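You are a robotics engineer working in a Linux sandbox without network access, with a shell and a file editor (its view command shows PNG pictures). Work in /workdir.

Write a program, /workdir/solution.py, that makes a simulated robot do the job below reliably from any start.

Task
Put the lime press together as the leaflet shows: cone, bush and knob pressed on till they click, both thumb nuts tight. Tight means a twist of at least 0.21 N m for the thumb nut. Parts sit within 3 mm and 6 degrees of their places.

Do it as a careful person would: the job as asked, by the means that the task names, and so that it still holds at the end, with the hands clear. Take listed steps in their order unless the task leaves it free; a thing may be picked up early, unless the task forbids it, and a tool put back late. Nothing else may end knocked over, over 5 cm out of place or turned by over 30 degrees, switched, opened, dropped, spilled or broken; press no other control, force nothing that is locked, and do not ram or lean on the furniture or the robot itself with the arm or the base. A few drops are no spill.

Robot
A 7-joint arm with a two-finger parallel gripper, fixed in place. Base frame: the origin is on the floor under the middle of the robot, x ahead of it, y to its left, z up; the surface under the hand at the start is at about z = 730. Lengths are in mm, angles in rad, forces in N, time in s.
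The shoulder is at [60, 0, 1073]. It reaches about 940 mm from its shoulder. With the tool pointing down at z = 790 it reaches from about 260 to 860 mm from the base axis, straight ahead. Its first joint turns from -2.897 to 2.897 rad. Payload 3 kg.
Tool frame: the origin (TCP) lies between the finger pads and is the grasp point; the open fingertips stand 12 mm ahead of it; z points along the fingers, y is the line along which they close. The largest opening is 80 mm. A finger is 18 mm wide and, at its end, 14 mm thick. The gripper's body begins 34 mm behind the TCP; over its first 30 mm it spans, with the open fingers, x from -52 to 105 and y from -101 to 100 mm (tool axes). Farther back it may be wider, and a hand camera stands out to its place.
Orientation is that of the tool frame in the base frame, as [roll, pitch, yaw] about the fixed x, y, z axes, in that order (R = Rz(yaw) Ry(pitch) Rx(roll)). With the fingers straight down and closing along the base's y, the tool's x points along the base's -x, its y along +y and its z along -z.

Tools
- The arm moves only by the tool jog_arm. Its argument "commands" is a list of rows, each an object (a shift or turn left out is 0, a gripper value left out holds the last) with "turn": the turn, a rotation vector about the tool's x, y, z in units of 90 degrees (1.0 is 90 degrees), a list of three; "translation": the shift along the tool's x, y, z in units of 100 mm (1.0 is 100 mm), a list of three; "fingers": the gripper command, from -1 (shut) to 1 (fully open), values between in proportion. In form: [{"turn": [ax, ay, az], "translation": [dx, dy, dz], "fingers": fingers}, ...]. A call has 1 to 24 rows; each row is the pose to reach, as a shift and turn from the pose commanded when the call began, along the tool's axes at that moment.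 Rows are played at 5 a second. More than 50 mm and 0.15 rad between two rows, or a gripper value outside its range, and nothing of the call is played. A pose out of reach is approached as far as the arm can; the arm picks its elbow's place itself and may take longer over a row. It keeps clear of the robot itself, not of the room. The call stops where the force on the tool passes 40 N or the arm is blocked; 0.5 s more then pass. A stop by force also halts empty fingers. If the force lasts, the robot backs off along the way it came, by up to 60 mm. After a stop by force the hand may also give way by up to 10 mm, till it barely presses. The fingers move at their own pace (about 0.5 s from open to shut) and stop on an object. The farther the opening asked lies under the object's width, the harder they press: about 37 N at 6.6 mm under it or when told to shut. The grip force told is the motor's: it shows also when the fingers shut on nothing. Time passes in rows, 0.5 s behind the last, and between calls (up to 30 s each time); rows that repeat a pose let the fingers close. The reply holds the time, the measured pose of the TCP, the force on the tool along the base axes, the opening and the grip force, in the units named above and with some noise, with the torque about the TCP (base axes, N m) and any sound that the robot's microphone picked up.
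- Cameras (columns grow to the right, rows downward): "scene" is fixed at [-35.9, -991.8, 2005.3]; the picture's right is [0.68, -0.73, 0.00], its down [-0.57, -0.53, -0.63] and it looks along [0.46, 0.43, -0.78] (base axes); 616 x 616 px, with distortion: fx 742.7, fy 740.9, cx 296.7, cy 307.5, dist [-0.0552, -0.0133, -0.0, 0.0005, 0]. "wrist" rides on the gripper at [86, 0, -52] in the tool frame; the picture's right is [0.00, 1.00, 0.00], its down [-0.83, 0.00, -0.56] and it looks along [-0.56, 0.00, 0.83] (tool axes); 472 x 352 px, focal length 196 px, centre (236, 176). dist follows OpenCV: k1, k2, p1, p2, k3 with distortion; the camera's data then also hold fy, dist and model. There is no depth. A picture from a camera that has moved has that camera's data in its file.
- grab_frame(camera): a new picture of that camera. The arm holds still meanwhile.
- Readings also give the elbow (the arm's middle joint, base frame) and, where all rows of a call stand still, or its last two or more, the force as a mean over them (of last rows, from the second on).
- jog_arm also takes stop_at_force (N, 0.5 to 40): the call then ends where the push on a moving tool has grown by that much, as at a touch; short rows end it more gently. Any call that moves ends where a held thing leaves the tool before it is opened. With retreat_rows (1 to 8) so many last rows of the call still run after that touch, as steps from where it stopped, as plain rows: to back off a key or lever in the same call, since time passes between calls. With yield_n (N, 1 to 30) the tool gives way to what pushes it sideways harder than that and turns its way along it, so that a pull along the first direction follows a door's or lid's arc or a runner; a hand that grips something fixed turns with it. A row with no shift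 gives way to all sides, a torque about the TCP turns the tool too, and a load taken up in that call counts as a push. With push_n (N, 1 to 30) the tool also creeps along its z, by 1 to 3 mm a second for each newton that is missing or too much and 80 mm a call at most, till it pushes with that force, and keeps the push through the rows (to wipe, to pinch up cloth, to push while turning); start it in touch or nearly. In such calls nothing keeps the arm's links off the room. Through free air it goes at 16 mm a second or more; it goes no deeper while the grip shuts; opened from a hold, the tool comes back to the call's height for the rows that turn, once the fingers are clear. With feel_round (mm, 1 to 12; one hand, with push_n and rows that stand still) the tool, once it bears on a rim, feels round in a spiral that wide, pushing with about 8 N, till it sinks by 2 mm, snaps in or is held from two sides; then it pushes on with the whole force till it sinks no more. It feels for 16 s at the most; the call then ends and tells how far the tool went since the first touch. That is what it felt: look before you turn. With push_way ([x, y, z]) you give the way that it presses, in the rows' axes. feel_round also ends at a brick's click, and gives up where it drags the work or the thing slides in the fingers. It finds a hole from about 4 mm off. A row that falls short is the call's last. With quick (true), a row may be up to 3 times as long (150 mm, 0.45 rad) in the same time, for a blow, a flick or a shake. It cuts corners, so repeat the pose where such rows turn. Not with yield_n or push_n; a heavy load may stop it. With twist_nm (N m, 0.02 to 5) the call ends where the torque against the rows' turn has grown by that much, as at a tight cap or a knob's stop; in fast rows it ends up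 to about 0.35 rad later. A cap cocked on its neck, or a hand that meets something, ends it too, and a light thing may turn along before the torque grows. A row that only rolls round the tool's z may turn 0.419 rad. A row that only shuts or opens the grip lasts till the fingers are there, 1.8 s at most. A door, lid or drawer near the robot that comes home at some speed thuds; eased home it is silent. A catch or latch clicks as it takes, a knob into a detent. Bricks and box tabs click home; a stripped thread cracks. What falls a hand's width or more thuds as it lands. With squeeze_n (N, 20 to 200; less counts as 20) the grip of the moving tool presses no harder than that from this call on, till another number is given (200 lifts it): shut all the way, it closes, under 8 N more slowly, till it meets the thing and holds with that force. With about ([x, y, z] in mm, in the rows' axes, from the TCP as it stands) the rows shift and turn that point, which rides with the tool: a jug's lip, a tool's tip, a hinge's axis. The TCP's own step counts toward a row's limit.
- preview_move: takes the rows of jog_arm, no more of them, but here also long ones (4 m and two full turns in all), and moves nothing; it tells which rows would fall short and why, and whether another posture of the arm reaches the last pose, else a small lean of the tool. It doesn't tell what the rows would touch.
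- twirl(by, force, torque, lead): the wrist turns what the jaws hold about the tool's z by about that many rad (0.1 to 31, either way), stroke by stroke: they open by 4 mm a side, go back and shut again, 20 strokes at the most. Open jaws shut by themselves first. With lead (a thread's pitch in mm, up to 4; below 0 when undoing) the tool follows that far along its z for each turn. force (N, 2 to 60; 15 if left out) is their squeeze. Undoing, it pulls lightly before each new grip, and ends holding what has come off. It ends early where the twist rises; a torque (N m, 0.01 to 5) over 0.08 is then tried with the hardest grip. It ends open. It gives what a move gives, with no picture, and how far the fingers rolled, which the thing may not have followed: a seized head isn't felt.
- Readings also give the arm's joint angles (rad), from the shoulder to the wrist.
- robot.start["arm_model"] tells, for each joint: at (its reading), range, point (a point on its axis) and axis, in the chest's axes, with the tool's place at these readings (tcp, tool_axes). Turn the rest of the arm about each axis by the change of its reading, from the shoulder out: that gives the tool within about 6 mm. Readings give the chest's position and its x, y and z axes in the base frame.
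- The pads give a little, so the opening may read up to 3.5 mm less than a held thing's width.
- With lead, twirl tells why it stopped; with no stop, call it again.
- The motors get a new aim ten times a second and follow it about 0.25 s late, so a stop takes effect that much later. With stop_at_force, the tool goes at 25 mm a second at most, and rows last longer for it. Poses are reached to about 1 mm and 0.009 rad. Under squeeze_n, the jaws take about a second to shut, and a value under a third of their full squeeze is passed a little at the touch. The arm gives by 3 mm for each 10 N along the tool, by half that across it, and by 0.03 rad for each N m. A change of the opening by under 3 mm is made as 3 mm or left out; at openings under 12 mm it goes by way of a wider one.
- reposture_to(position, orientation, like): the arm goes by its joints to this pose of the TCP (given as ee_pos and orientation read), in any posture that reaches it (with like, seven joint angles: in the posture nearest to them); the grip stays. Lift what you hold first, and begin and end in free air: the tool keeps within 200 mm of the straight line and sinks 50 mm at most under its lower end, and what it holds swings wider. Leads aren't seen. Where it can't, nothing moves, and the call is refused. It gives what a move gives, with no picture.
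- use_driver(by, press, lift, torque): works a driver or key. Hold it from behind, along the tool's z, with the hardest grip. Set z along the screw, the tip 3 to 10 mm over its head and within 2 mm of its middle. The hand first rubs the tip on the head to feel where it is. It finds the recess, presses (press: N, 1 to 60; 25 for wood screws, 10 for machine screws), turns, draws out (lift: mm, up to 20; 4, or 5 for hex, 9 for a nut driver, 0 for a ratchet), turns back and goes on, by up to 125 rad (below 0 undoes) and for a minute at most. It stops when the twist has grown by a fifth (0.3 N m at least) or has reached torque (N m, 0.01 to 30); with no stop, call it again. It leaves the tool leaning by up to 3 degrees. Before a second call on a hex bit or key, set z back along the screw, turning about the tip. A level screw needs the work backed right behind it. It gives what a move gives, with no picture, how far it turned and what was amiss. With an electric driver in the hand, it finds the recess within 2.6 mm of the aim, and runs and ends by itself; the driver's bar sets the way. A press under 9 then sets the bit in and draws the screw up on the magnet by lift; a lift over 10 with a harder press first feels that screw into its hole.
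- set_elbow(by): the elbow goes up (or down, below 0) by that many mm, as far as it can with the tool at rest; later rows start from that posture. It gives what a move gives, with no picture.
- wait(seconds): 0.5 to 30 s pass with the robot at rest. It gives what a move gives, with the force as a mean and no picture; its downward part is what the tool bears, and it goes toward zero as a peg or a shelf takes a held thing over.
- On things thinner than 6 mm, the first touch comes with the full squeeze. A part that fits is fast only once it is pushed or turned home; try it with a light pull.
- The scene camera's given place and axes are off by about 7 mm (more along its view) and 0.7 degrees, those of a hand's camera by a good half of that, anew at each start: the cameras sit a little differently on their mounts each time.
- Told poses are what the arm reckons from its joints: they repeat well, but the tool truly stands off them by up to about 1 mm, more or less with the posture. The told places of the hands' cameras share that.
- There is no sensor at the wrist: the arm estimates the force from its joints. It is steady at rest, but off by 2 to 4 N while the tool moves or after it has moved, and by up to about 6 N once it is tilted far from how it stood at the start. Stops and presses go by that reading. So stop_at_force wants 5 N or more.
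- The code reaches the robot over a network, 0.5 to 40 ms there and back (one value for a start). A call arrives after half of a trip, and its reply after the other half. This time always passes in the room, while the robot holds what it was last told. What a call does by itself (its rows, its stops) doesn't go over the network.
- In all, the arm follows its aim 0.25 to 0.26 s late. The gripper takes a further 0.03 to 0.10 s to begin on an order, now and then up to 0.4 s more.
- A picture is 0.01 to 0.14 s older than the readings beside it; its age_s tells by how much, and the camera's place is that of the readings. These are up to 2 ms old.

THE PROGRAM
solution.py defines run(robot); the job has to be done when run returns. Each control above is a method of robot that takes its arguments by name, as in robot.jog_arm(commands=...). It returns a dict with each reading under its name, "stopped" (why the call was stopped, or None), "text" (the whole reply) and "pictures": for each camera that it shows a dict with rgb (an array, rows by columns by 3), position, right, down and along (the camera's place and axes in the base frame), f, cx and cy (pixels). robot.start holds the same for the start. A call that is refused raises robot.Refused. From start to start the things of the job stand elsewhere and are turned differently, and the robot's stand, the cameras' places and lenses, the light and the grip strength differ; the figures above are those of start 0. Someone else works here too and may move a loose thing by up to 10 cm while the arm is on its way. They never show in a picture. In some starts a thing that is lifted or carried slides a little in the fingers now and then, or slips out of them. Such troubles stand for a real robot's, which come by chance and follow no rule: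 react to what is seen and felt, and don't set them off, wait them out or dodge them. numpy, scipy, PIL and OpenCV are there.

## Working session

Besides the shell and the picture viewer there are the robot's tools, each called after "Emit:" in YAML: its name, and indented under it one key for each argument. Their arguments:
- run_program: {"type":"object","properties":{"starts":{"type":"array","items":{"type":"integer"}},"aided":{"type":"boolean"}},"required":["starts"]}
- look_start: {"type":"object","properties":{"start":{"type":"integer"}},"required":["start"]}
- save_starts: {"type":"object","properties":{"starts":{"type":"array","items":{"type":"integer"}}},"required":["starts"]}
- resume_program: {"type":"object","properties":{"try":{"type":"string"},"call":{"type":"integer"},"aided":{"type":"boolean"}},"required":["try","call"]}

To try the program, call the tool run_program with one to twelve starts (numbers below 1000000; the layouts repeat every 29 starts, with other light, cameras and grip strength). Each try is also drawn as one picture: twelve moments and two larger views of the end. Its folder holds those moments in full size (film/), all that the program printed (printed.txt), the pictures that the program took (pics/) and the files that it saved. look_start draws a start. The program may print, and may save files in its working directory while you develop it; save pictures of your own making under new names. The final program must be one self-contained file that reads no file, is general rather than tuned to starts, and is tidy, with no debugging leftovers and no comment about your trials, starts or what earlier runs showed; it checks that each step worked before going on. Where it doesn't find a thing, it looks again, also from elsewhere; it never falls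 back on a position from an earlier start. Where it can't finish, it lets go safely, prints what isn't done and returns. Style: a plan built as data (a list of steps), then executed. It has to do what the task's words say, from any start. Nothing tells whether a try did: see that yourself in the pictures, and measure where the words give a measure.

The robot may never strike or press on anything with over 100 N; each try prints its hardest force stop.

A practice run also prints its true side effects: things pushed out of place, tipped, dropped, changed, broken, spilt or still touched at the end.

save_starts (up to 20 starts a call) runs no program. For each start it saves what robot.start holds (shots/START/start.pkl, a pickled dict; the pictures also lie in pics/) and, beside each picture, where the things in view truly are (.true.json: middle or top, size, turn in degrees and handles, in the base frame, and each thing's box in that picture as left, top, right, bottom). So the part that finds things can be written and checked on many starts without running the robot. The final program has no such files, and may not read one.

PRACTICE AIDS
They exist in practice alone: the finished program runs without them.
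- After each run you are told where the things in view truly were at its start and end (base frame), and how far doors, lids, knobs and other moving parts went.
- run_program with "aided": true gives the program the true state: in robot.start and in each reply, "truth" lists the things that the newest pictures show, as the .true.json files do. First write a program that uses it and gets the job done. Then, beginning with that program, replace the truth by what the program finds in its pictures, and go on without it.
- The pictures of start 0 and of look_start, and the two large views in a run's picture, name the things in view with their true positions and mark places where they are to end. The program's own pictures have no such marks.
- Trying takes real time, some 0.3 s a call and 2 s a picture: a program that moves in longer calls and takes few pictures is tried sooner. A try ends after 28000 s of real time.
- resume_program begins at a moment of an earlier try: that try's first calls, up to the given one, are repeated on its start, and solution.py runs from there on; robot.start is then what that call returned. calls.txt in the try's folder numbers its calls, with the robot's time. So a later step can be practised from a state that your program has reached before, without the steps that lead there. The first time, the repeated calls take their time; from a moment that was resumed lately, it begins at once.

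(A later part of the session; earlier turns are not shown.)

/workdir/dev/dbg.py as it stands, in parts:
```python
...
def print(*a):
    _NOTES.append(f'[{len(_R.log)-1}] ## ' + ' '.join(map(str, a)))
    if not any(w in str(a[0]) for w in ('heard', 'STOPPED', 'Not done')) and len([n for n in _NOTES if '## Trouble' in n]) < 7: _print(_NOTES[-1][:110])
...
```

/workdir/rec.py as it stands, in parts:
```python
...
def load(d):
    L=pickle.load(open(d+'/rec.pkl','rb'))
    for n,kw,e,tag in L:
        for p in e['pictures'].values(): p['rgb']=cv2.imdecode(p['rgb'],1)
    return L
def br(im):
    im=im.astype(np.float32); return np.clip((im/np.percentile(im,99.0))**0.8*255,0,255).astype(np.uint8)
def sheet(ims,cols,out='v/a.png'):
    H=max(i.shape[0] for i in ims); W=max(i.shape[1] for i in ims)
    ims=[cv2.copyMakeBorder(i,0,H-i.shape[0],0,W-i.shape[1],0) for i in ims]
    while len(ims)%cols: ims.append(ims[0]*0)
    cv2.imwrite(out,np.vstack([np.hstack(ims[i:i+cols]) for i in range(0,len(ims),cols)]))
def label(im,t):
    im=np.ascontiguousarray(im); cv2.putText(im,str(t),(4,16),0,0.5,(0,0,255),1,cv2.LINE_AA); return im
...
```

Emit:
run_program:
  starts: [1043,1044,1045,1046,1047,1048,1049,1050,1051,1052,1056,1069]

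```text
start 1043: the program ran to its end; ended at 1070 s after 511 calls; force stops 0; side effects: none; picture: runs/064_start1043/film.png
truly, at the start (base frame, mm): steel juice cup middle [822.0, 217.0, 772.0], turned 126.0 degrees; pip sieve middle [561.0, -19.0, 754.0], turned -153.0 degrees; plunger middle [854.0, 384.0, 804.0], turned -40.0 degrees; cross bar middle [776.0, -181.0, 748.0], turned -45.0 degrees; ribbed cone middle [539.0, 217.0, 760.0], turned 103.0 degrees; guide bush middle [639.0, -173.0, 752.0], turned -90.0 degrees; thumb nut middle [685.0, 197.0, 750.0], turned -88.0 degrees; thumb nut middle [775.0, -68.0, 750.0], turned -67.0 degrees; push knob middle [676.0, -350.0, 757.0], turned 67.0 degrees
truly, at the end (base frame, mm): steel juice cup middle [731.0, 49.0, 786.0], turned 65.0 degrees; pip sieve middle [731.0, 49.0, 820.0], turned -154.0 degrees; plunger middle [732.0, 50.0, 884.0], turned -135.0 degrees; cross bar middle [732.0, 50.0, 898.0], turned -91.0 degrees; guide bush middle [732.0, 50.0, 905.0], turned -76.0 degrees; thumb nut middle [732.0, 118.0, 912.0], turned -118.0 degrees; thumb nut middle [731.0, -18.0, 912.0], turned -67.0 degrees; push knob middle [732.0, 50.0, 952.0], turned 141.0 degrees
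[168] ## Trouble: the plunger slipped out of the fingers
[291] ## Trouble: the thumb nut slipped out of the fingers
[511] ## The lime press is put together.

start 1044: the program ran to its end; ended at 989 s after 465 calls; force stops 0; side effects: none; picture: runs/064_start1044/film.png
truly, at the start (base frame, mm): steel juice cup middle [790.0, 101.0, 772.0], turned -76.0 degrees; pip sieve middle [501.0, -40.0, 754.0], turned -179.0 degrees; plunger middle [785.0, -29.0, 804.0], turned 93.0 degrees; cross bar middle [723.0, -309.0, 748.0], turned 86.0 degrees; ribbed cone middle [569.0, 231.0, 760.0], turned 178.0 degrees; guide bush middle [428.0, -171.0, 740.0], turned -152.0 degrees; thumb nut middle [549.0, -474.0, 750.0], turned -176.0 degrees; thumb nut middle [682.0, -506.0, 750.0], turned -124.0 degrees; push knob middle [518.0, -400.0, 757.0], turned -106.0 degrees
truly, at the end (base frame, mm): steel juice cup middle [681.0, -100.0, 786.0], turned -137.0 degrees; pip sieve middle [681.0, -100.0, 820.0], turned 91.0 degrees; plunger middle [681.0, -101.0, 884.0], turned 92.0 degrees; cross bar middle [681.0, -100.0, 898.0], turned 89.0 degrees; guide bush middle [681.0, -100.0, 905.0], turned 135.0 degrees; thumb nut middle [680.0, -169.0, 912.0], turned -175.0 degrees; thumb nut middle [682.0, -33.0, 912.0], turned -78.0 degrees; push knob middle [681.0, -101.0, 952.0], turned -76.0 degrees
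[162] ## Trouble: the cross bar slipped out of the fingers
[465] ## The lime press is put together.

start 1045: the program ran to its end; ended at 1016 s after 492 calls; force stops 0; side effects: none; picture: runs/064_start1045/film.png
truly, at the start (base frame, mm): steel juice cup middle [522.0, 636.0, 772.0], turned -64.0 degrees; pip sieve middle [407.0, 498.0, 754.0], turned -163.0 degrees; plunger middle [373.0, 697.0, 804.0], turned 172.0 degrees; cross bar middle [755.0, 328.0, 748.0], turned -26.0 degrees; ribbed cone middle [368.0, 395.0, 760.0], turned -153.0 degrees; guide bush middle [672.0, 176.0, 752.0], turned 149.0 degrees; thumb nut middle [572.0, 291.0, 750.0], turned -132.0 degrees; thumb nut middle [877.0, 224.0, 750.0], turned -86.0 degrees; push knob middle [790.0, 118.0, 757.0], turned 155.0 degrees
truly, at the end (base frame, mm): steel juice cup middle [589.0, 447.0, 786.0], turned -124.0 degrees; pip sieve middle [589.0, 448.0, 820.0], turned -120.0 degrees; plunger middle [589.0, 447.0, 884.0], turned 141.0 degrees; cross bar middle [589.0, 447.0, 898.0], turned -45.0 degrees; guide bush middle [589.0, 447.0, 905.0], turned 73.0 degrees; thumb nut middle [636.0, 398.0, 912.0], turned -167.0 degrees; thumb nut middle [541.0, 495.0, 912.0], turned -67.0 degrees; push knob middle [589.0, 447.0, 952.0], turned -175.0 degrees
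[36] ## Trouble: the cup isn't where it was
[131] ## Trouble: the sieve has turned in the fingers
[492] ## The lime press is put together.

start 1046: the program ran to its end; ended at 1008 s after 474 calls; force stops 0; side effects: none; picture: runs/064_start1046/film.png
truly, at the start (base frame, mm): steel juice cup middle [844.0, 380.0, 772.0], turned -162.0 degrees; pip sieve middle [691.0, 423.0, 754.0], turned -32.0 degrees; plunger middle [826.0, 92.0, 804.0], turned -6.0 degrees; cross bar middle [799.0, -281.0, 748.0], turned 72.0 degrees; ribbed cone middle [650.0, 239.0, 760.0], turned -141.0 degrees; guide bush middle [594.0, -206.0, 752.0], turned -111.0 degrees; thumb nut middle [689.0, -133.0, 750.0], turned -101.0 degrees; thumb nut middle [860.0, -72.0, 750.0], turned 80.0 degrees; push knob middle [644.0, -339.0, 757.0], turned 158.0 degrees; press stand middle [732.0, 50.0, 829.0], turned -90.0 degrees; white board middle [712.0, 50.0, 742.0], turned -90.0 degrees
truly, at the end (base frame, mm): steel juice cup middle [731.0, 48.0, 786.0], turned 108.0 degrees; pip sieve middle [731.0, 48.0, 820.0], turned -33.0 degrees; plunger middle [731.0, 49.0, 884.0], turned -6.0 degrees; cross bar middle [731.0, 49.0, 898.0], turned 89.0 degrees; guide bush middle [731.0, 49.0, 905.0], turned -51.0 degrees; thumb nut middle [730.0, -19.0, 912.0], turned -134.0 degrees; thumb nut middle [731.0, 117.0, 912.0], turned 83.0 degrees; push knob middle [731.0, 49.0, 952.0], turned -172.0 degrees
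[474] ## The lime press is put together.

start 1047: the program ran to its end; ended at 468 s after 253 calls; force stops 0; side effects: none; picture: runs/064_start1047/film.png
truly, at the start (base frame, mm): steel juice cup middle [375.0, 782.0, 772.0], turned -40.0 degrees; pip sieve middle [426.0, 362.0, 754.0], turned -159.0 degrees; plunger middle [341.0, 651.0, 804.0], turned 137.0 degrees; cross bar middle [757.0, 377.0, 748.0], turned 78.0 degrees; ribbed cone middle [312.0, 460.0, 760.0], turned 93.0 degrees; guide bush middle [625.0, 218.0, 752.0], turned -151.0 degrees; thumb nut middle [363.0, 427.0, 750.0], turned 119.0 degrees; thumb nut middle [890.0, 243.0, 750.0], turned -22.0 degrees; push knob middle [749.0, 106.0, 757.0], turned 46.0 degrees; press stand middle [588.0, 447.0, 829.0], turned -45.0 degrees; white board middle [574.0, 433.0, 742.0], turned -45.0 degrees
truly, at the end (base frame, mm): steel juice cup middle [607.0, 424.0, 790.0], turned 170.0 degrees; pip sieve middle [426.0, 362.0, 754.0], turned -159.0 degrees; plunger middle [341.0, 651.0, 804.0], turned 137.0 degrees; cross bar middle [757.0, 377.0, 748.0], turned 78.0 degrees; ribbed cone middle [312.0, 460.0, 760.0], turned 93.0 degrees; guide bush middle [625.0, 218.0, 752.0], turned -151.0 degrees; thumb nut middle [363.0, 427.0, 750.0], turned 119.0 degrees; thumb nut middle [890.0, 243.0, 750.0], turned -22.0 degrees; push knob middle [749.0, 106.0, 757.0], turned 46.0 degrees
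[72] ## Trouble: the cup slipped out of the fingers
[103] ## Trouble: the cup can't be reached
[124] ## Trouble: the cup can't be reached
[144] ## Trouble: the cup can't be reached
[169] ## Trouble: the cup can't be reached
[192] ## Trouble: the cup can't be reached

start 1048: the program ran to its end; ended at 905 s after 412 calls; force stops 0; side effects: none; picture: runs/064_start1048/film.png
truly, at the start (base frame, mm): steel juice cup middle [509.0, 570.0, 772.0], turned -79.0 degrees; pip sieve middle [295.0, 637.0, 754.0], turned -69.0 degrees; plunger middle [388.0, 752.0, 804.0], turned 135.0 degrees; cross bar middle [755.0, 314.0, 748.0], turned 158.0 degrees; ribbed cone middle [412.0, 344.0, 760.0], turned -55.0 degrees; guide bush middle [713.0, 120.0, 752.0], turned 8.0 degrees; thumb nut middle [703.0, 239.0, 750.0], turned 45.0 degrees; thumb nut middle [847.0, 223.0, 750.0], turned 133.0 degrees; push knob middle [583.0, 213.0, 757.0], turned -99.0 degrees; press stand middle [588.0, 447.0, 829.0], turned -45.0 degrees; white board middle [574.0, 433.0, 742.0], turned -45.0 degrees
truly, at the end (base frame, mm): steel juice cup middle [588.0, 445.0, 786.0], turned -50.0 degrees; pip sieve middle [588.0, 445.0, 820.0], turned -114.0 degrees; plunger middle [589.0, 446.0, 884.0], turned 90.0 degrees; cross bar middle [589.0, 446.0, 898.0], turned 135.0 degrees; guide bush middle [589.0, 446.0, 905.0], turned -37.0 degrees; thumb nut middle [636.0, 398.0, 912.0], turned 28.0 degrees; thumb nut middle [540.0, 494.0, 912.0], turned 117.0 degrees; push knob middle [589.0, 446.0, 952.0], turned -84.0 degrees
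[412] ## The lime press is put together.

start 1049: the program ran to its end; ended at 948 s after 458 calls; force stops 0; side effects: none; picture: runs/064_start1049/film.png
truly, at the start (base frame, mm): steel juice cup middle [367.0, 689.0, 772.0], turned 122.0 degrees; pip sieve middle [209.0, 752.0, 754.0], turned -89.0 degrees; plunger middle [383.0, 810.0, 804.0], turned -153.0 degrees; cross bar middle [688.0, 515.0, 748.0], turned -53.0 degrees; ribbed cone middle [241.0, 576.0, 760.0], turned -99.0 degrees; guide bush middle [430.0, 433.0, 752.0], turned 148.0 degrees; thumb nut middle [580.0, 206.0, 750.0], turned -157.0 degrees; thumb nut middle [655.0, 400.0, 750.0], turned 173.0 degrees; push knob middle [496.0, 380.0, 757.0], turned 43.0 degrees
truly, at the end (base frame, mm): steel juice cup middle [518.0, 516.0, 786.0], turned 91.0 degrees; pip sieve middle [517.0, 516.0, 820.0], turned -135.0 degrees; plunger middle [518.0, 517.0, 884.0], turned 177.0 degrees; cross bar middle [518.0, 516.0, 898.0], turned -46.0 degrees; guide bush middle [518.0, 516.0, 905.0], turned 87.0 degrees; thumb nut middle [565.0, 468.0, 912.0], turned 140.0 degrees; thumb nut middle [470.0, 565.0, 912.0], turned -171.0 degrees; push knob middle [518.0, 517.0, 952.0], turned 42.0 degrees
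[458] ## The lime press is put together.

start 1050: the program ran to its end; ended at 896 s after 395 calls; force stops 0; side effects: none; picture: runs/064_start1050/film.png
truly, at the start (base frame, mm): steel juice cup middle [802.0, -98.0, 772.0], turned 66.0 degrees; pip sieve middle [523.0, 193.0, 754.0], turned 116.0 degrees; plunger middle [754.0, 177.0, 804.0], turned 135.0 degrees; cross bar middle [706.0, -379.0, 748.0], turned -93.0 degrees; ribbed cone middle [523.0, -38.0, 760.0], turned -112.0 degrees; guide bush middle [597.0, -239.0, 752.0], turned 98.0 degrees; thumb nut middle [527.0, -320.0, 750.0], turned 17.0 degrees; thumb nut middle [690.0, -257.0, 750.0], turned 147.0 degrees; push knob middle [502.0, -210.0, 757.0], turned -155.0 degrees; press stand middle [682.0, -50.0, 829.0], turned -90.0 degrees; white board middle [662.0, -50.0, 742.0], turned -90.0 degrees
truly, at the end (base frame, mm): steel juice cup middle [682.0, -52.0, 786.0], turned 65.0 degrees; pip sieve middle [681.0, -52.0, 820.0], turned 26.0 degrees; plunger middle [683.0, -51.0, 884.0], turned 120.0 degrees; cross bar middle [682.0, -51.0, 898.0], turned -90.0 degrees; guide bush middle [682.0, -51.0, 905.0], turned 38.0 degrees; thumb nut middle [682.0, 17.0, 912.0], turned 34.0 degrees; thumb nut middle [681.0, -119.0, 912.0], turned 73.0 degrees; push knob middle [683.0, -51.0, 952.0], turned -140.0 degrees
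[395] ## The lime press is put together.

start 1051: the program ran to its end; ended at 937 s after 437 calls; force stops 0; side effects: none; picture: runs/064_start1051/film.png
truly, at the start (base frame, mm): steel juice cup middle [727.0, 340.0, 772.0], turned 57.0 degrees; pip sieve middle [596.0, 271.0, 754.0], turned -8.0 degrees; plunger middle [694.0, 138.0, 804.0], turned -151.0 degrees; cross bar middle [752.0, -290.0, 748.0], turned -90.0 degrees; ribbed cone middle [523.0, 179.0, 760.0], turned -167.0 degrees; guide bush middle [464.0, -89.0, 744.0], turned 87.0 degrees; thumb nut middle [522.0, 40.0, 750.0], turned -174.0 degrees; thumb nut middle [690.0, -297.0, 750.0], turned -117.0 degrees; push knob middle [596.0, -435.0, 757.0], turned 51.0 degrees; press stand middle [682.0, -50.0, 829.0], turned -90.0 degrees; white board middle [662.0, -50.0, 742.0], turned -90.0 degrees
truly, at the end (base frame, mm): steel juice cup middle [680.0, -50.0, 786.0], turned -8.0 degrees; pip sieve middle [680.0, -49.0, 820.0], turned -8.0 degrees; plunger middle [680.0, -50.0, 884.0], turned -167.0 degrees; cross bar middle [680.0, -50.0, 898.0], turned -91.0 degrees; guide bush middle [680.0, -50.0, 905.0], turned -105.0 degrees; thumb nut middle [681.0, 18.0, 912.0], turned 155.0 degrees; thumb nut middle [680.0, -118.0, 912.0], turned -117.0 degrees; push knob middle [680.0, -50.0, 952.0], turned 85.0 degrees
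[43] ## Trouble: the cup slipped out of the fingers
[437] ## The lime press is put together.

start 1052: the program ran to its end; ended at 1007 s after 453 calls; force stops 0; side effects: none; picture: runs/064_start1052/film.png
truly, at the start (base frame, mm): steel juice cup middle [657.0, 520.0, 772.0], turned 40.0 degrees; pip sieve middle [366.0, 556.0, 754.0], turned -176.0 degrees; plunger middle [347.0, 694.0, 804.0], turned 32.0 degrees; cross bar middle [848.0, 244.0, 748.0], turned 126.0 degrees; ribbed cone middle [253.0, 567.0, 760.0], turned 123.0 degrees; guide bush middle [502.0, 398.0, 752.0], turned 99.0 degrees; thumb nut middle [742.0, 225.0, 750.0], turned -116.0 degrees; thumb nut middle [694.0, 383.0, 750.0], turned -23.0 degrees; push knob middle [526.0, 306.0, 757.0], turned 7.0 degrees
truly, at the end (base frame, mm): steel juice cup middle [589.0, 447.0, 786.0], turned 8.0 degrees; pip sieve middle [589.0, 448.0, 820.0], turned 139.0 degrees; plunger middle [589.0, 447.0, 884.0], turned 1.0 degrees; cross bar middle [589.0, 447.0, 898.0], turned 134.0 degrees; guide bush middle [589.0, 447.0, 905.0], turned 25.0 degrees; thumb nut middle [541.0, 495.0, 912.0], turned -119.0 degrees; thumb nut middle [636.0, 398.0, 912.0], turned -9.0 degrees; push knob middle [589.0, 447.0, 952.0], turned 22.0 degrees
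[37] ## Trouble: the cup isn't where it was
[453] ## The lime press is put together.

start 1056: the program ran to its end; ended at 1143 s after 540 calls; force stops 0; side effects: none; picture: runs/064_start1056/film.png
truly, at the start (base frame, mm): steel juice cup middle [683.0, 98.0, 772.0], turned 93.0 degrees; pip sieve middle [504.0, 101.0, 754.0], turned 97.0 degrees; plunger middle [714.0, 285.0, 804.0], turned -2.0 degrees; cross bar middle [685.0, -446.0, 748.0], turned 154.0 degrees; ribbed cone middle [576.0, 227.0, 760.0], turned -54.0 degrees; guide bush middle [531.0, -171.0, 752.0], turned -171.0 degrees; thumb nut middle [538.0, -234.0, 750.0], turned 6.0 degrees; thumb nut middle [803.0, -233.0, 750.0], turned 179.0 degrees; push knob middle [504.0, -408.0, 757.0], turned -104.0 degrees; press stand middle [682.0, -100.0, 829.0], turned -90.0 degrees; white board middle [662.0, -100.0, 742.0], turned -90.0 degrees
truly, at the end (base frame, mm): steel juice cup middle [682.0, -102.0, 786.0], turned 93.0 degrees; pip sieve middle [681.0, -101.0, 820.0], turned 52.0 degrees; plunger middle [682.0, -101.0, 884.0], turned -41.0 degrees; cross bar middle [682.0, -101.0, 898.0], turned 89.0 degrees; guide bush middle [682.0, -101.0, 905.0], turned -105.0 degrees; thumb nut middle [682.0, -33.0, 912.0], turned 35.0 degrees; thumb nut middle [681.0, -169.0, 912.0], turned 158.0 degrees; push knob middle [682.0, -101.0, 952.0], turned -21.0 degrees
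[222] ## Trouble: the bush slipped out of the fingers
[540] ## The lime press is put together.

start 1069: the program ran to its end; ended at 1043 s after 499 calls; force stops 0; side effects: none; picture: runs/064_start1069/film.png
truly, at the start (base frame, mm): steel juice cup middle [765.0, 327.0, 772.0], turned 156.0 degrees; pip sieve middle [562.0, 88.0, 754.0], turned -29.0 degrees; plunger middle [786.0, 151.0, 804.0], turned 71.0 degrees; cross bar middle [768.0, -376.0, 748.0], turned -156.0 degrees; ribbed cone middle [661.0, 332.0, 760.0], turned 79.0 degrees; guide bush middle [513.0, -176.0, 744.0], turned 87.0 degrees; thumb nut middle [520.0, -91.0, 742.0], turned -95.0 degrees; thumb nut middle [849.0, -195.0, 750.0], turned 67.0 degrees; push knob middle [574.0, -384.0, 757.0], turned -15.0 degrees; press stand middle [732.0, -50.0, 829.0], turned -90.0 degrees; white board middle [712.0, -50.0, 742.0], turned -90.0 degrees
truly, at the end (base frame, mm): steel juice cup middle [732.0, -51.0, 786.0], turned 125.0 degrees; pip sieve middle [732.0, -52.0, 820.0], turned -30.0 degrees; plunger middle [733.0, -51.0, 884.0], turned 56.0 degrees; cross bar middle [732.0, -51.0, 898.0], turned 90.0 degrees; guide bush middle [732.0, -51.0, 905.0], turned 105.0 degrees; thumb nut middle [732.0, -119.0, 912.0], turned -159.0 degrees; thumb nut middle [732.0, 17.0, 912.0], turned 87.0 degrees; push knob middle [733.0, -51.0, 952.0], turned -15.0 degrees
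[175] ## Trouble: the cross bar slipped out of the fingers
[303] ## Trouble: there is no free way for the arm
[499] ## The lime press is put together.
```

```bash
cd /workdir; cp dev/final_063.py solution.py; cut -c1-200 runs/064_start1047/notes.txt | sed -n 10,70p; python3 rec.py runs/064_start1047 1 3 73:103 ; cat rec.py
```

```text
[28] find thumb nut 0.65 [891.6 241.8 749.8] t0
[35] inspect cup 0.57 [376.1 782.1 770.7] t0
[43] hover 0.92 [ 0.18 -0.25  0.  ] cost 2.62 lean 28
[46] gap 57.6
[49] stage [419.05 532.3  788.1 ] cost 1.85 tilt 0
[61] inspect cup 0.76 [419.2 532.4 770.7] t0
[65] hover 0.63 [ 0.68 -0.23  0.  ] cost 0.1 lean 0
[68] gap 57.6
[72] ##   [72] STOPPED reposture_to: the held thing left the tool; the commanded pose is now the measured one F=[0.1, 1.6, 0.4] p=[578.5, 454.3, 1032.0]
[72] ##   [72] heard thud in reposture_to
[72] ## Trouble: the cup slipped out of the fingers
[80] stock 0.5 0.51 [0.12 0.51]
[80] find cup 0.38 [322.7 817.9 763.2] t94
[84] inspect cup 0.2 [316.3 812.9 760.7] t97
[84] find cup 0.14 [192.5 684.  764.3] t76
[96] find cup 0.41 [608.3 424.4 791.5] t6
[103] inspect cup 0.49 [608.1 424.7 790.8] t174
[103] review cross bar 0.17
[103] ## Trouble: the cup can't be reached
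[113] stock 0.53 0.53 [0.17 0.25]
[119] sits cup [0. 0.] 1.0 [588.6 448.1 780.6] t12
[124] inspect cup 0.48 [607.9 424.2 790.4] t174
[124] ## Trouble: the cup can't be reached
[134] stock 0.5 0.53 [ 0.59 -0.32]
[139] sits cup [0. 0.] 1.0 [587.8 449.1 783.3] t10
[144] inspect cup 0.53 [608.1 424.  790.1] t175
[144] ## Trouble: the cup can't be reached
[156] stock 0.54 0.55 [0.07 0.25]
[162] sits cup [0. 0.] 0.8 [588.1 449.4 782.6] t9
[169] inspect cup 0.43 [607.9 423.6 790.8] t174
[169] ## Trouble: the cup can't be reached
[182] stock 0.52 0.54 [0.5  0.13]
[187] sits cup [0. 0.] 0.9 [589.  448.4 782.7] t10
[192] inspect cup 0.48 [608.1 424.2 790. ] t175
[192] ## Trouble: the cup can't be reached
[202] stock 0.39 0.52 [0.38 1.73]
[208] sits cup [0. 0.] 0.8 [587.7 449.5 783.4] t10
[213] inspect cup 0.52 [608.2 424.3 789.7] t175
[213] ## Trouble: the cup can't be reached
[225] stock 0.53 0.55 [0.8  0.13]
[232] sits cup [0. 0.] 0.9 [588.6 448.  781.2] t11
[237] inspect cup 0.44 [608.1 424.2 789.9] t174
[237] ## Trouble: the cup can't be reached
[247] stock 0.52 0.53 [ 0.54 -0.08]
[252] sits cup [0. 0.] 3.7 [588.5 448.1 781.9] t13
[253] ## Not done: place the cup
[253] ## Not done: place the sieve
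[253] ## Not done: place the cone
[253] ## Not done: press the cone
[253] ## Not done: place the plunger
[253] ## Not done: place the cross bar
[253] ## Not done: place the bush
[253] ## Not done: press the bush
[253] ## Not done: place the thumb nut
[253] ## Not done: tighten the thumb nut
[253] ## Not done: place the thumb nut
[253] ## Not done: tighten the thumb nut
[253] ## Not done: place the knob
[253] ## Not done: press the knob
cpu 144 pics 78 calls 254
import pickle, cv2, numpy as np, glob
def load(d):
    L=pickle.load(open(d+'/rec.pkl','rb'))
    for n,kw,e,tag in L:
        for p in e['pictures'].values(): p['rgb']=cv2.imdecode(p['rgb'],1)
    return L
def br(im):
    im=im.astype(np.float32); return np.clip((im/np.percentile(im,99.0))**0.8*255,0,255).astype(np.uint8)
def sheet(ims,cols,out='v/a.png'):
    H=max(i.shape[0] for i in ims); W=max(i.shape[1] for i in ims)
    ims=[cv2.copyMakeBorder(i,0,H-i.shape[0],0,W-i.shape[1],0) for i in ims]
    while len(ims)%cols: ims.append(ims[0]*0)
    cv2.imwrite(out,np.vstack([np.hstack(ims[i:i+cols]) for i in range(0,len(ims),cols)]))
def label(im,t):
    im=np.ascontiguousarray(im); cv2.putText(im,str(t),(4,16),0,0.5,(0,0,255),1,cv2.LINE_AA); return im
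if __name__=='__main__':
    import sys
    L=load(sys.argv[1]); sc=float(sys.argv[2]); cols=int(sys.argv[3])
    idx=[i for i,l in enumerate(L) if l[0]=='grab_frame']
    if len(sys.argv)>4: a,b=map(int,sys.argv[4].split(':')); idx=[i for i in idx if a<=i<=b]
    sheet([label(cv2.resize(br(L[i][2]['pictures']['wrist']['rgb'])[:,:,::-1],None,fx=sc,fy=sc,interpolation=cv2.INTER_CUBIC if sc>1 else cv2.INTER_AREA),f'{i} {L[i][3]}') for i in idx],cols)
```

```bash
cd /workdir; python3 - <<'EOF'
from rec import *
L=load('runs/064_start1047')
idx=[i for i,l in enumerate(L) if l[0]=='grab_frame' and 97<=i<=145]
print(idx)
ims=[label(cv2.resize(br(L[i][2]['pictures']['wrist']['rgb'])[60:300,116:356,::-1],None,fx=1.8,fy=1.8,interpolation=cv2.INTER_CUBIC),i) for i in idx if i in idx[:2]+idx[5:9]]
sheet(ims,3)
EOF
```

```text
[99, 103, 109, 111, 113, 115, 119, 122, 124, 130, 132, 134, 136, 139, 142, 144]
```

View /workdir/v/a.png

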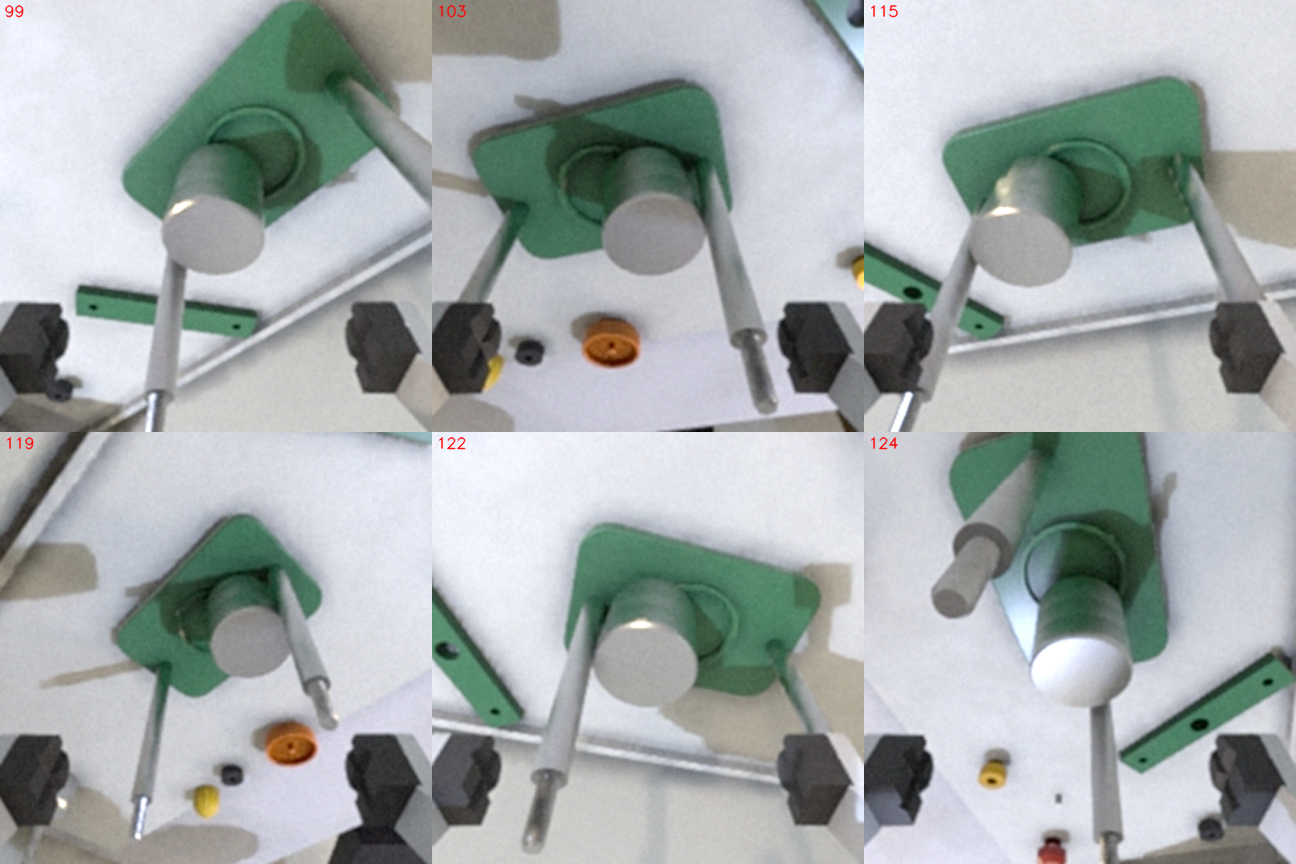

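```bash
cd /workdir; cat dev/lib.py | head -90; cat /tmp/t62.py; cat dev/x7.py; cat dev/b7.sh; cat dev/x6.py
```

```text
import glob, sys, time, pickle
sys.path.insert(0,'/workdir')
for _f in sorted(glob.glob('/workdir/dev/src/*.py')): exec(compile(open(_f).read(),_f,'exec'))
from rec import load, br, sheet, label
np.set_printoptions(precision=2,suppress=True,linewidth=170)
SH={'steel juice cup':CUP,'pip sieve':SIEVE,'ribbed cone':CONE,'plunger':PLUNGER,'cross bar':BAR,'guide bush':BUSH,'thumb nut':NUT,'push knob':KNOB}
class FakeRobot:
    def __init__(s,start): s.start=start
def replay(d,keep=None):
    L=load(d); arm=Arm(FakeRobot(L[0][2])); eye=Eye(arm); P=[]; gap=80
    for i,(n,kw,e,tag) in enumerate(L):
        gap=e.get('finger_gap',gap)
        if n=='grab_frame' and 'wrist' in e['pictures'] and (keep is None or tag in keep):
            p=Picture(e['pictures']['wrist'],eye,gap); p.tag=tag; p.i=i; p.truth=e.get('truth'); p.gap=gap; P.append(p)
    return L,eye,P
def draw(p,bodies,others=(),scale=2,size=None,at=None):
    im=np.clip(p.colour[:,:,::-1]*215,0,255).astype(np.uint8); im=cv2.resize(im,None,fx=scale,fy=scale,interpolation=cv2.INTER_CUBIC)
    for b in bodies:
        for q in (p.outline(b,[o for o in others if o is not b],spacing=3).pixels+0.5)*scale-0.5: cv2.circle(im,tuple((q*8).round().astype(int)),6,(255,0,255),-1,cv2.LINE_AA,3)
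    if size: im=cv2.getRectSubPix(im,(size,size),tuple(map(float,np.clip(p.project(bodies[0].middle if at is None else at),0,p.size)*scale)))
    return im
STANDS={0:(682,-100,0),1:(588.4,446.9,45),3:(588.4,446.9,45),5:(517.7,517.6,45),7:(682,-50,0),9:(682,-150,0),15:(682,0,0),19:(682,-50,0),20:(623.7,482.2,45),23:(553,482.2,45),25:(732,-50,0),27:(411.6,-553,-45)}
def calib(s,tags=('first','survey','cal'),z=.01,keep=None):
    L,eye,P=replay(f'runs/017_start{s}',keep); x,y,a=STANDS[s]; s0=frame((x,y,742),a*DEG*UP)
    site=eye.fit(Body(STAND,s0),(10,10,0,0,0,.05),[p for p in P if p.tag in tags],[],reaches=(12,8,5,3,2,1.5,1.5),calibrate=True)
    return eye,P,site
def truths(P):
    d={}
    for p in P:
        for t in p.truth or []: d[(t['name'],tuple(t['centre']))]=t
    return list(d.values())
from scipy.spatial import cKDTree
def dimfit(build,dims,items,rounds=4,reach=2,verbose=True):
    """build(**dims)->Shape; dims name->(value,sd); items: (pictures, pose, others, placer, spread)"""
    names=list(dims); x0=np.array([dims[k][0] for k in names],float); sd=np.array([dims[k][1] for k in names],float); x=x0.copy(); poses=[it[1] for it in items]
    for r in range(rounds):
        mk=lambda x:build(**dict(zip(names,x))); sh=mk(x); shs=[mk(x+0.3*e) for e in np.eye(len(x))]; H=np.diag(1/sd**2); g=(x-x0)/sd**2; allm=[]
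        for k,(pics,_,others,placer,spread) in enumerate(items):
            eye=pics[0].eye; poses[k]=T=eye.fit(Body(sh,poses[k]),spread,pics,others,reaches=(4,reach,1.5) if r==0 else (1.5,)); Js=[];ms=[];ws=[];Ps=[]
            for p in pics:
                o=p.outline(Body(sh,T),others)
                if len(o.points)<5: continue
                e,q=p.find_edges(o,reach); m=((o.pixels-e)*o.normals).sum(1)-eye.bleed*(o.paints!='hole'); J=[]
                for s2 in shs:
                    o2=p.outline(Body(s2,T),None,spacing=0.7); d,i=cKDTree(np.c_[o2.pixels,3*o2.normals]).query(np.c_[o.pixels,3*o.normals]); J.append(np.where(d<2,((o2.pixels[i]-o.pixels)*o.normals).sum(1)/0.3,0))
                Pj=[((p.project(apply(T@frame(0.01*s[:3],0.01*s[3:]),o.points))-o.pixels)*o.normals).sum(1)/0.01 for s in np.diag(np.array(spread)+1e-6)]
                Js.append(np.transpose(J+Pj)); ms.append(m); ws.append(3*q/(1+(m/0.5)**2)); allm+=list(m[q>.5])
            if not Js: continue
            J=np.vstack(Js); m=np.concatenate(ms); w=np.concatenate(ws); n=len(x); A=J.T*w@J; b=J.T@(w*m); Ai=inv(A[n:,n:]+np.eye(len(spread)))
            H+=A[:n,:n]-A[:n,n:]@Ai@A[n:,:n]; g+=b[:n]-A[:n,n:]@Ai@b[n:]
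        x=x-np.linalg.solve(H,g)
    if verbose: print({k:round(float(v),2) for k,v in zip(names,x)},'mad',round(float(np.median(np.abs(allm))),3))
    return mk(x),poses

def cached(s,keep=None):
    L,eye,P=replay(f'runs/017_start{s}',keep); eye.mount,eye.bleed,site,T=pickle.load(open('/workdir/dev/cal017.pkl','rb'))[s]
    return eye,P,site,T
def tbody(t): return Body(SH[t['name']],frame(np.array(t['centre'])-SH[t['name']].middle,t['yaw']*DEG*UP))
def kit():
    return {'push knob':[Part(KNOB,None,'KNOB',38,20,22)],'pip sieve':[Part(SIEVE,None,'SIEVE',58,16,22)],'cross bar':[Part(BAR,None,'BAR',32,8,16.5,round=False)],'ribbed cone':[Part(CONE,None,'CONE',36,12,19)],'guide bush':[Part(BUSH,None,'BUSH',28,15.5,23)],
      'steel juice cup':[Part(CUP,None,'CUP',58,40,50)],'plunger':[Part(PLUNGER,None,'PLUNGER',10,100,108)],'thumb nut':[Part(NUT,None,'NUT',30,11,15),Part(NUT,None,'NUT',30,11,15)]}
def session(d):
    """replay a full run and recalibrate"""
    L=load(d); arm=Arm(FakeRobot(L[0][2])); eye=Eye(arm); gaps={}; gap=80
    for i,(n,kw,e,tag) in enumerate(L): gap=e.get('finger_gap',gap); gaps[i]=gap
    def pic(i):
        p=Picture(L[i][2]['pictures']['wrist'],eye,gaps[i]); p.truth=L[i][2].get('truth'); p.i=i; return p
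    idx=[i for i,l in enumerate(L) if l[0]=='grab_frame']; P=[pic(i) for i in idx[:12]]
    bench=Bench([]); l,pose=Finder(eye,bench).stand(P[:1])
    site=eye.calibrate(Body(STAND,pose),P)
    return L,eye,pic,site
def note(*a): pass
import json
def layout(s):
    """offline world of a layout from its truth"""
    start=pickle.load(open(f'/workdir/shots/{s}/start.pkl','rb')); T={}
    for f in glob.glob(f'/workdir/shots/{s}/pics/*.true.json'):
        d=json.load(open(f))
        for t in (d if isinstance(d,list) else d.get('things') or list(d.values())[0]): T[(t['name'],tuple(t['centre']))]=t
    return start,list(T.values())
STANDS.update({4:(588.4,446.9,45),6:(682,-50,0)})
def world(s):
    st,T=layout(s); x=[t for t in T if t['name']=='press stand']
    if x: x,y,a=*x[0]['centre'][:2],x[0]['yaw']+90
    elif s in STANDS: x,y,a=STANDS[s]
    else: return None
    bench=Bench([Part(pose=None,**e) for e in KIT]); bench.set_site(frame((x,y,742),a*DEG*UP)); mover=Mover(Arm(FakeRobot(st)),bench)
    for t in T:
        if t['name'] in SH:
            p=next(p for p in bench.parts if p.shape is SH[t['name']] and p.pose is None)
exec(open('/workdir/dev/lib.py').read())
def ses(d,src,step):
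    L=load(d); s=[s for s in pickle.load(open(f'/workdir/runs/{src}/states.pkl','rb')).values() if s['step']==step][0]
    st=dict(L[0][2]); st['pictures']=L[1][2]['pictures']; arm=Arm(FakeRobot(st)); bench=Bench([Part(pose=None,**e) for e in KIT]); mover=Mover(arm,bench); scout=Scout(mover); f=Fitter(Hands(scout)); seats=[x for _,x in PLAN]
    bench.set_site(s['site']); bench.stand.pose=s['stand']; mover.perch=Approach(**s['perch']); scout.eye.mount,scout.eye.told_mount,scout.eye.bleed=s['eye']
    for p,(pose,k,fast) in zip(bench.parts,s['parts']): p.pose,p.seat,p.fast=pose,None if k is None else seats[k],fast
    gaps={}; gap=80
    for i,(n,kw,e,tag) in enumerate(L): gap=e.get('finger_gap',gap); gaps[i]=gap
    def pic(i):
        p=Picture(L[i][2]['pictures']['wrist'],scout.eye,gaps[i]); p.truth=L[i][2].get('truth'); p.i=i; return p
    return f,L,pic,[i for i,l in enumerate(L) if l[0]=='grab_frame']
if __name__=='__main__':
    f,L,pic,idx=ses('runs/051_start1025','049_start1025',4); print(idx[:14])
    P=[pic(i) for i in idx[1:12]]; print([t for t in P[3].truth if t['name']=='plunger'])
    ims=[label(draw(p,[],scale=3,size=320,at=np.array([808,-78,760.])),str(p.i)) if 0 else draw(p,[],scale=3,size=320,at=np.array([808,-78,760.])) for p in P[:8]]
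    cv2.imwrite('/workdir/v/a.png',np.vstack([np.hstack(ims[:4]),np.hstack(ims[4:8])]))
import base64 as _b64
def _run(robot):
    idx = _pk.loads(_b64.b64decode(_IDX)); q = np.array(robot.start['joint angles'])
    s = idx[min(idx, key=lambda k: norm(k - q))]
    robot.start['pictures'] = robot.grab_frame(camera='wrist')['pictures']
    bench = Bench([Part(pose=None, **entry) for entry in KIT]); mover = Mover(Arm(robot), bench)
    scout = Scout(mover); fitter = Fitter(Hands(scout)); seats = [x for _, x in PLAN]; arm = mover.arm
    bench.set_site(s['site']); bench.stand.pose = s['stand']; mover.perch = Approach(**s['perch']); scout.surveys = 1
    scout.eye.mount, scout.eye.told_mount, scout.eye.bleed = s['eye']
    for p, (pose, k, fast) in zip(bench.parts, s['parts']): p.pose, p.seat, p.fast = pose, None if k is None else seats[k], fast
    rng = np.random.default_rng(); dropped = {}; line_up = fitter.line_up; res = []
    def drop(seat):
        r = line_up(seat); part = mover.load
        if seat not in dropped and seat.part in PARTS:
            off = rng.choice([0, 0, rng.uniform(3, 15), rng.uniform(15, 60)]); a = rng.uniform(0, 2 * PI)
            up = rng.uniform(0, 10) if off == 0 else rng.uniform(10, 40)
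            mover.slide(shifted(arm.aim, up * UP)); mover.slide(shifted(arm.aim, (off * np.cos(a), off * np.sin(a), 0)))
            arm.set_gap(min(80, part.width + 20)); mover.load = None; part.pose = None
            dropped[seat] = round(off), len(robot.log); note('===== DROP', part.name, round(off), round(up))
            raise Trouble("let fall")
        return r
    fitter.line_up = drop
    for action, seat in PLAN[s['step']:]:
        if action == 'tighten' and not TIGHTEN or action != 'place' and not bench.part_in(seat): continue
        for k in range(4):
            if not fitter.is_done(action, seat) and not attempt(fitter.perform, action, seat): any(attempt(fitter.recover, seat) for _ in range(3))
        if seat in dropped and action == 'place': res.append(f'{seat.part} off {dropped[seat][0]} @{dropped[seat][1]}: {"ok" if fitter.is_done(action, seat) else "FAIL"} {len(robot.log) - dropped[seat][1]}')
        if not fitter.is_done(action, seat) and seat.part in ('cup', 'sieve', 'cone', 'plunger', 'cross bar'): break
    _print0(res)
_print0 = _print
def _print(*a): pass
TIGHTEN = False
PARTS = ['cross bar', 'bush', 'thumb nut', 'knob']
#!/bin/sh
cd /workdir; python3 -c "import base64;print('_IDX =',base64.b64encode(open('dev/idx.pkl','rb').read()))" > /tmp/idx.py; ./build.sh /tmp/idx.py dev/x7.py
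_line_up = Fitter.line_up; _dropped = set(); _rng = []
def _drop_line_up(self, seat):
    r = _line_up(self, seat)
    if not _rng: _rng.append(np.random.default_rng(int(abs(self.arm.robot.start['pictures']['scene']['position'][0]) * 100)))
    rng = _rng[0]
    if seat not in _dropped and seat.part in PARTS:
        _dropped.add(seat); part = self.mover.load
        off = rng.choice([0, rng.uniform(3, 15), rng.uniform(15, 60), rng.uniform(15, 60)]); a = rng.uniform(0, 2 * PI)
        up = 0 if off == 0 else rng.uniform(10, 40)
        self.mover.slide(shifted(self.arm.aim, up * UP))
        self.mover.slide(shifted(self.arm.aim, (off * np.cos(a), off * np.sin(a), 0)))
        self.arm.set_gap(min(80, part.width + 20)); self.mover.load = None; part.pose = None
        self.arm.robot.grab_frame(camera='wrist')
        note('===== DROP', part.name, round(off), round(up))
        raise Trouble(f"the {part.name} was let fall")
    return r
Fitter.line_up = _drop_line_up
PARTS = [e['name'] for e in KIT]
_print0 = _print
def _print(*a):
    if 'let fall' not in str(a[0]): _print0(*a)
```

```bash
cd /workdir; sed -n 40,185p dev/src/a_geom.py; sed -n 58,66p dev/src/b_shapes.py; cat build.sh; cat dev/dbg.py 2>/dev/null | head -80
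```

```text
def shifted(pose, shift):
    return frame(shift) @ pose


def heading(vector):
    return np.arctan2(vector[1], vector[0])


def wrap(angle):
    return (angle + PI) % (2 * PI) - PI


def tilt_of(pose):
    return np.arccos(np.clip(pose[2, 2], -1, 1))


def ramp(value, low, high):
    return np.clip((value - low) / (high - low), 0, 1)


def spaced(start, end, step):
    """Values from start to end, both included, at most step apart."""
    span = np.max(np.abs(np.subtract(end, start)))
    return np.linspace(start, end, int(np.ceil(span / step)) + 1)


def lattice(*axes):
    return np.stack(np.meshgrid(*axes, indexing="ij"), axis=-1).astype(float)


def ring(radius, z, x=0.0, y=0.0, count=48):
    angle = np.arange(count) * 2 * PI / count
    return np.c_[x + radius * np.cos(angle), y + radius * np.sin(angle), np.full(count, float(z))]


def lathe(*profile, x=0.0, y=0.0, count=48):
    """Points on a turned surface, from its (radius, z) profile."""
    rows = [row for a, b in zip(profile, profile[1:]) for row in spaced(a, b, 20)[:-1]]
    return np.vstack([ring(r, z, x, y, count) for r, z in rows + [profile[-1]]])


def block(x, y, z, far=None, step=10):
    """Points on a box; with far = (x, y) its section tapers to those spans at the second z."""
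    near = np.array([x, y], float)
    far = near if far is None else np.array(far, float)
    counts = [len(spaced(*span, step)) for span in (x, y, z)]
    grid = np.array(list(product(*(np.linspace(0, 1, max(n, 2)) for n in counts))))
    grid = grid[((grid == 0) | (grid == 1)).any(1)]
    spans = near + grid[:, 2, None, None] * (far - near)
    flat = spans[..., 0] + grid[:, :2] * (spans[..., 1] - spans[..., 0])
    return np.c_[flat, z[0] + grid[:, 2] * (z[1] - z[0])]


def corners(x, y, z):
    return np.array(list(product(x, y, z)), float)


def rounded_plate(half_x, half_y, radius, z):
    arc = ring(radius, z) + 1e-9
    return np.vstack([arc + (sx * (half_x - radius), sy * (half_y - radius), 0)
                      for sx, sy in product((-1, 1), repeat=2)])


FACETS = np.vstack([ring(np.cos(e), np.sin(e), count=16) for e in np.arange(-60, 61, 30) * DEG]
                   + [UP, -UP])


class Solid:
    """The convex hull of some points, in a paint; one can see as deep into it as it is hollow."""

    def __init__(self, points, paint="steel", hollow=0.0):
        self.points, self.paint, self.hollow = points, paint, hollow
        self.support = (points @ FACETS.T).max(0)
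        self.low, self.high = points.min(0), points.max(0)

    def distance(self, points, reach):
        """Distances to the points, exact only below reach."""
        result = np.maximum(self.low - points, points - self.high).max(1)
        near = result < reach
        result[near] = (points[near] @ FACETS.T - self.support).max(1)
        return result

    def entry(self, eye, rays):
        """Where each ray from the eye enters the solid, in ray lengths; inf for a miss."""
        result = np.full(len(rays), np.inf)
        middle = (self.low + self.high) / 2 - eye
        aimed = norm(np.cross(rays, middle), axis=1) < norm(self.high - self.low) / 2 * norm(rays, axis=1)
        if aimed.any():
            slope = rays[aimed] @ FACETS.T + 1e-12
            crossing = (self.support - FACETS @ eye) / slope
            enter = np.where(slope < 0, crossing, 0).max(1)
            leave = np.where(slope > 0, crossing, np.inf).min(1)
            result[aimed] = np.where(enter < leave, enter + self.hollow, np.inf)
        return result


@dataclass
class Rim:
    """A circular edge on a face that looks along the part's z (facing 1) or against it (-1)."""
    points: np.ndarray
    facing: int = 1
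    paint: str = "hole"


class Shape:
    def __init__(self, *solids, rims=()):
        self.solids, self.rims, self.paint = solids, rims, solids[0].paint
        self.points = np.vstack([solid.points for solid in solids])
        self.middle = (self.points.min(0) + self.points.max(0)) / 2
        self.radius = norm(self.points - self.middle, axis=1).max()
        radii = norm(self.points[:, :2], axis=1)
        self.girth, self.belly = radii.max(), self.points[radii > radii.max() - 0.5].mean(0)


@dataclass(eq=False)
class Body:
    shape: Shape
    pose: np.ndarray

    @property
    def middle(self):
        return apply(self.pose, self.shape.middle)

    def distance(self, points, reach=100.0):
        local = apply(inv(self.pose), points)
        return np.min([solid.distance(local, reach) for solid in self.shape.solids], axis=0)

    def entry(self, eye, rays):
        eye, rays = apply(inv(self.pose), eye), rays @ self.pose[:3, :3]
        return np.min([solid.entry(eye, rays) for solid in self.shape.solids], axis=0)


def clearance(poses, bodies, points):
    """For each pose, the least distance from points given in its frame to any of the bodies."""
    placed = points @ poses[:, :3, :3].transpose(0, 2, 1) + poses[:, None, :3, 3]
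    least, size = np.full(len(poses), 60.0), norm(points, axis=1).max()
    for body in bodies:
        near = body.distance(poses[:, :3, 3], 0) < size + 30
        if near.any():
            away = body.distance(placed[near].reshape(-1, 3), 30).reshape(near.sum(), -1)
            least[near] = np.minimum(least[near], away.min(1))
    return least


HAND_POINTS = np.vstack([
    PALM.points,
    block((-52, -25), (-18, 18), (-54, -96)),
    block((74, 112), (-16, 16), (-44, -77)),
    block((72, 96), (-9, 9), (-70, -112), far=((28, 52), (-9, 9))),
    lathe((45, -100), (45, -160), count=24),
    block((-28, 28), (-105, -45), (-108, -152), step=15)])


#!/bin/sh
# ./build.sh [extra files]: development build;  ./build.sh final: tidy build
cd /workdir
if [ "$1" = final ]; then cat dev/src/*.py | grep -v '^ *note(' > solution.py
else cat dev/src/*.py dev/rec.py dev/dbg.py "$@" > solution.py; fi
python3 -c "import ast;ast.parse(open('solution.py').read())" && wc -l solution.py

_R = None; _NOTES = []
_NAMES = {id(CUP):'steel juice cup',id(SIEVE):'pip sieve',id(CONE):'ribbed cone',id(PLUNGER):'plunger',id(BAR):'cross bar',id(BUSH):'guide bush',id(NUT):'thumb nut',id(KNOB):'push knob'}
def _fmt(a):
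    if isinstance(a, Body):
        if a.pose is None: return 'None'
        s = f'{a.middle.round(1)} t{tilt_of(a.pose)/DEG:.0f}'
        T = [t for t in _R.truth or [] if t['name'] == _NAMES.get(id(a.shape))]
        if T:
            t = min(T, key=lambda t: norm(t['centre'] - a.middle)); s += f' (true {t["centre"]} t{t["tilt"]})'
        return s
    if isinstance(a, np.ndarray): return str(a.round(2))
    return str(a)
def note(*a): _NOTES.append(f'[{len(_R.log)-1}] ' + ' '.join(_fmt(x) for x in a))
_print = print
def print(*a):
    _NOTES.append(f'[{len(_R.log)-1}] ## ' + ' '.join(map(str, a)))
    if not any(w in str(a[0]) for w in ('heard', 'STOPPED', 'Not done')) and len([n for n in _NOTES if '## Trouble' in n]) < 7: _print(_NOTES[-1][:110])
_run = run
def run(robot):
    global _R
    _R = _Rec(robot); t0 = _tm.process_time()
    try: _run(_R)
    except Exception: _NOTES.append(_tb.format_exc()); raise
    finally:
        _R.save(); _NOTES.append(f'cpu {_tm.process_time()-t0:.0f} pics {_R.npic} calls {len(_R.log)}'); open('notes.txt', 'w').write('\n'.join(_NOTES) + '\n')
_STATES = {}; _perform = Fitter.perform
def _snap_perform(self, action, seat):
    b = self.bench; seats = [s for _, s in PLAN]
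    _STATES[len(_R.log) - 1] = dict(step=PLAN.index((action, seat)), site=b.site, stand=b.stand.pose, parts=[(p.pose, seats.index(p.seat) if p.seat else None, p.fast) for p in b.parts],
        eye=(self.eye.mount, self.eye.told_mount, self.eye.bleed), perch=vars(self.mover.perch), load=self.mover.load is not None)
    _pk.dump(_STATES, open('states.pkl', 'wb'))
    return _perform(self, action, seat)
Fitter.perform = _snap_perform
```

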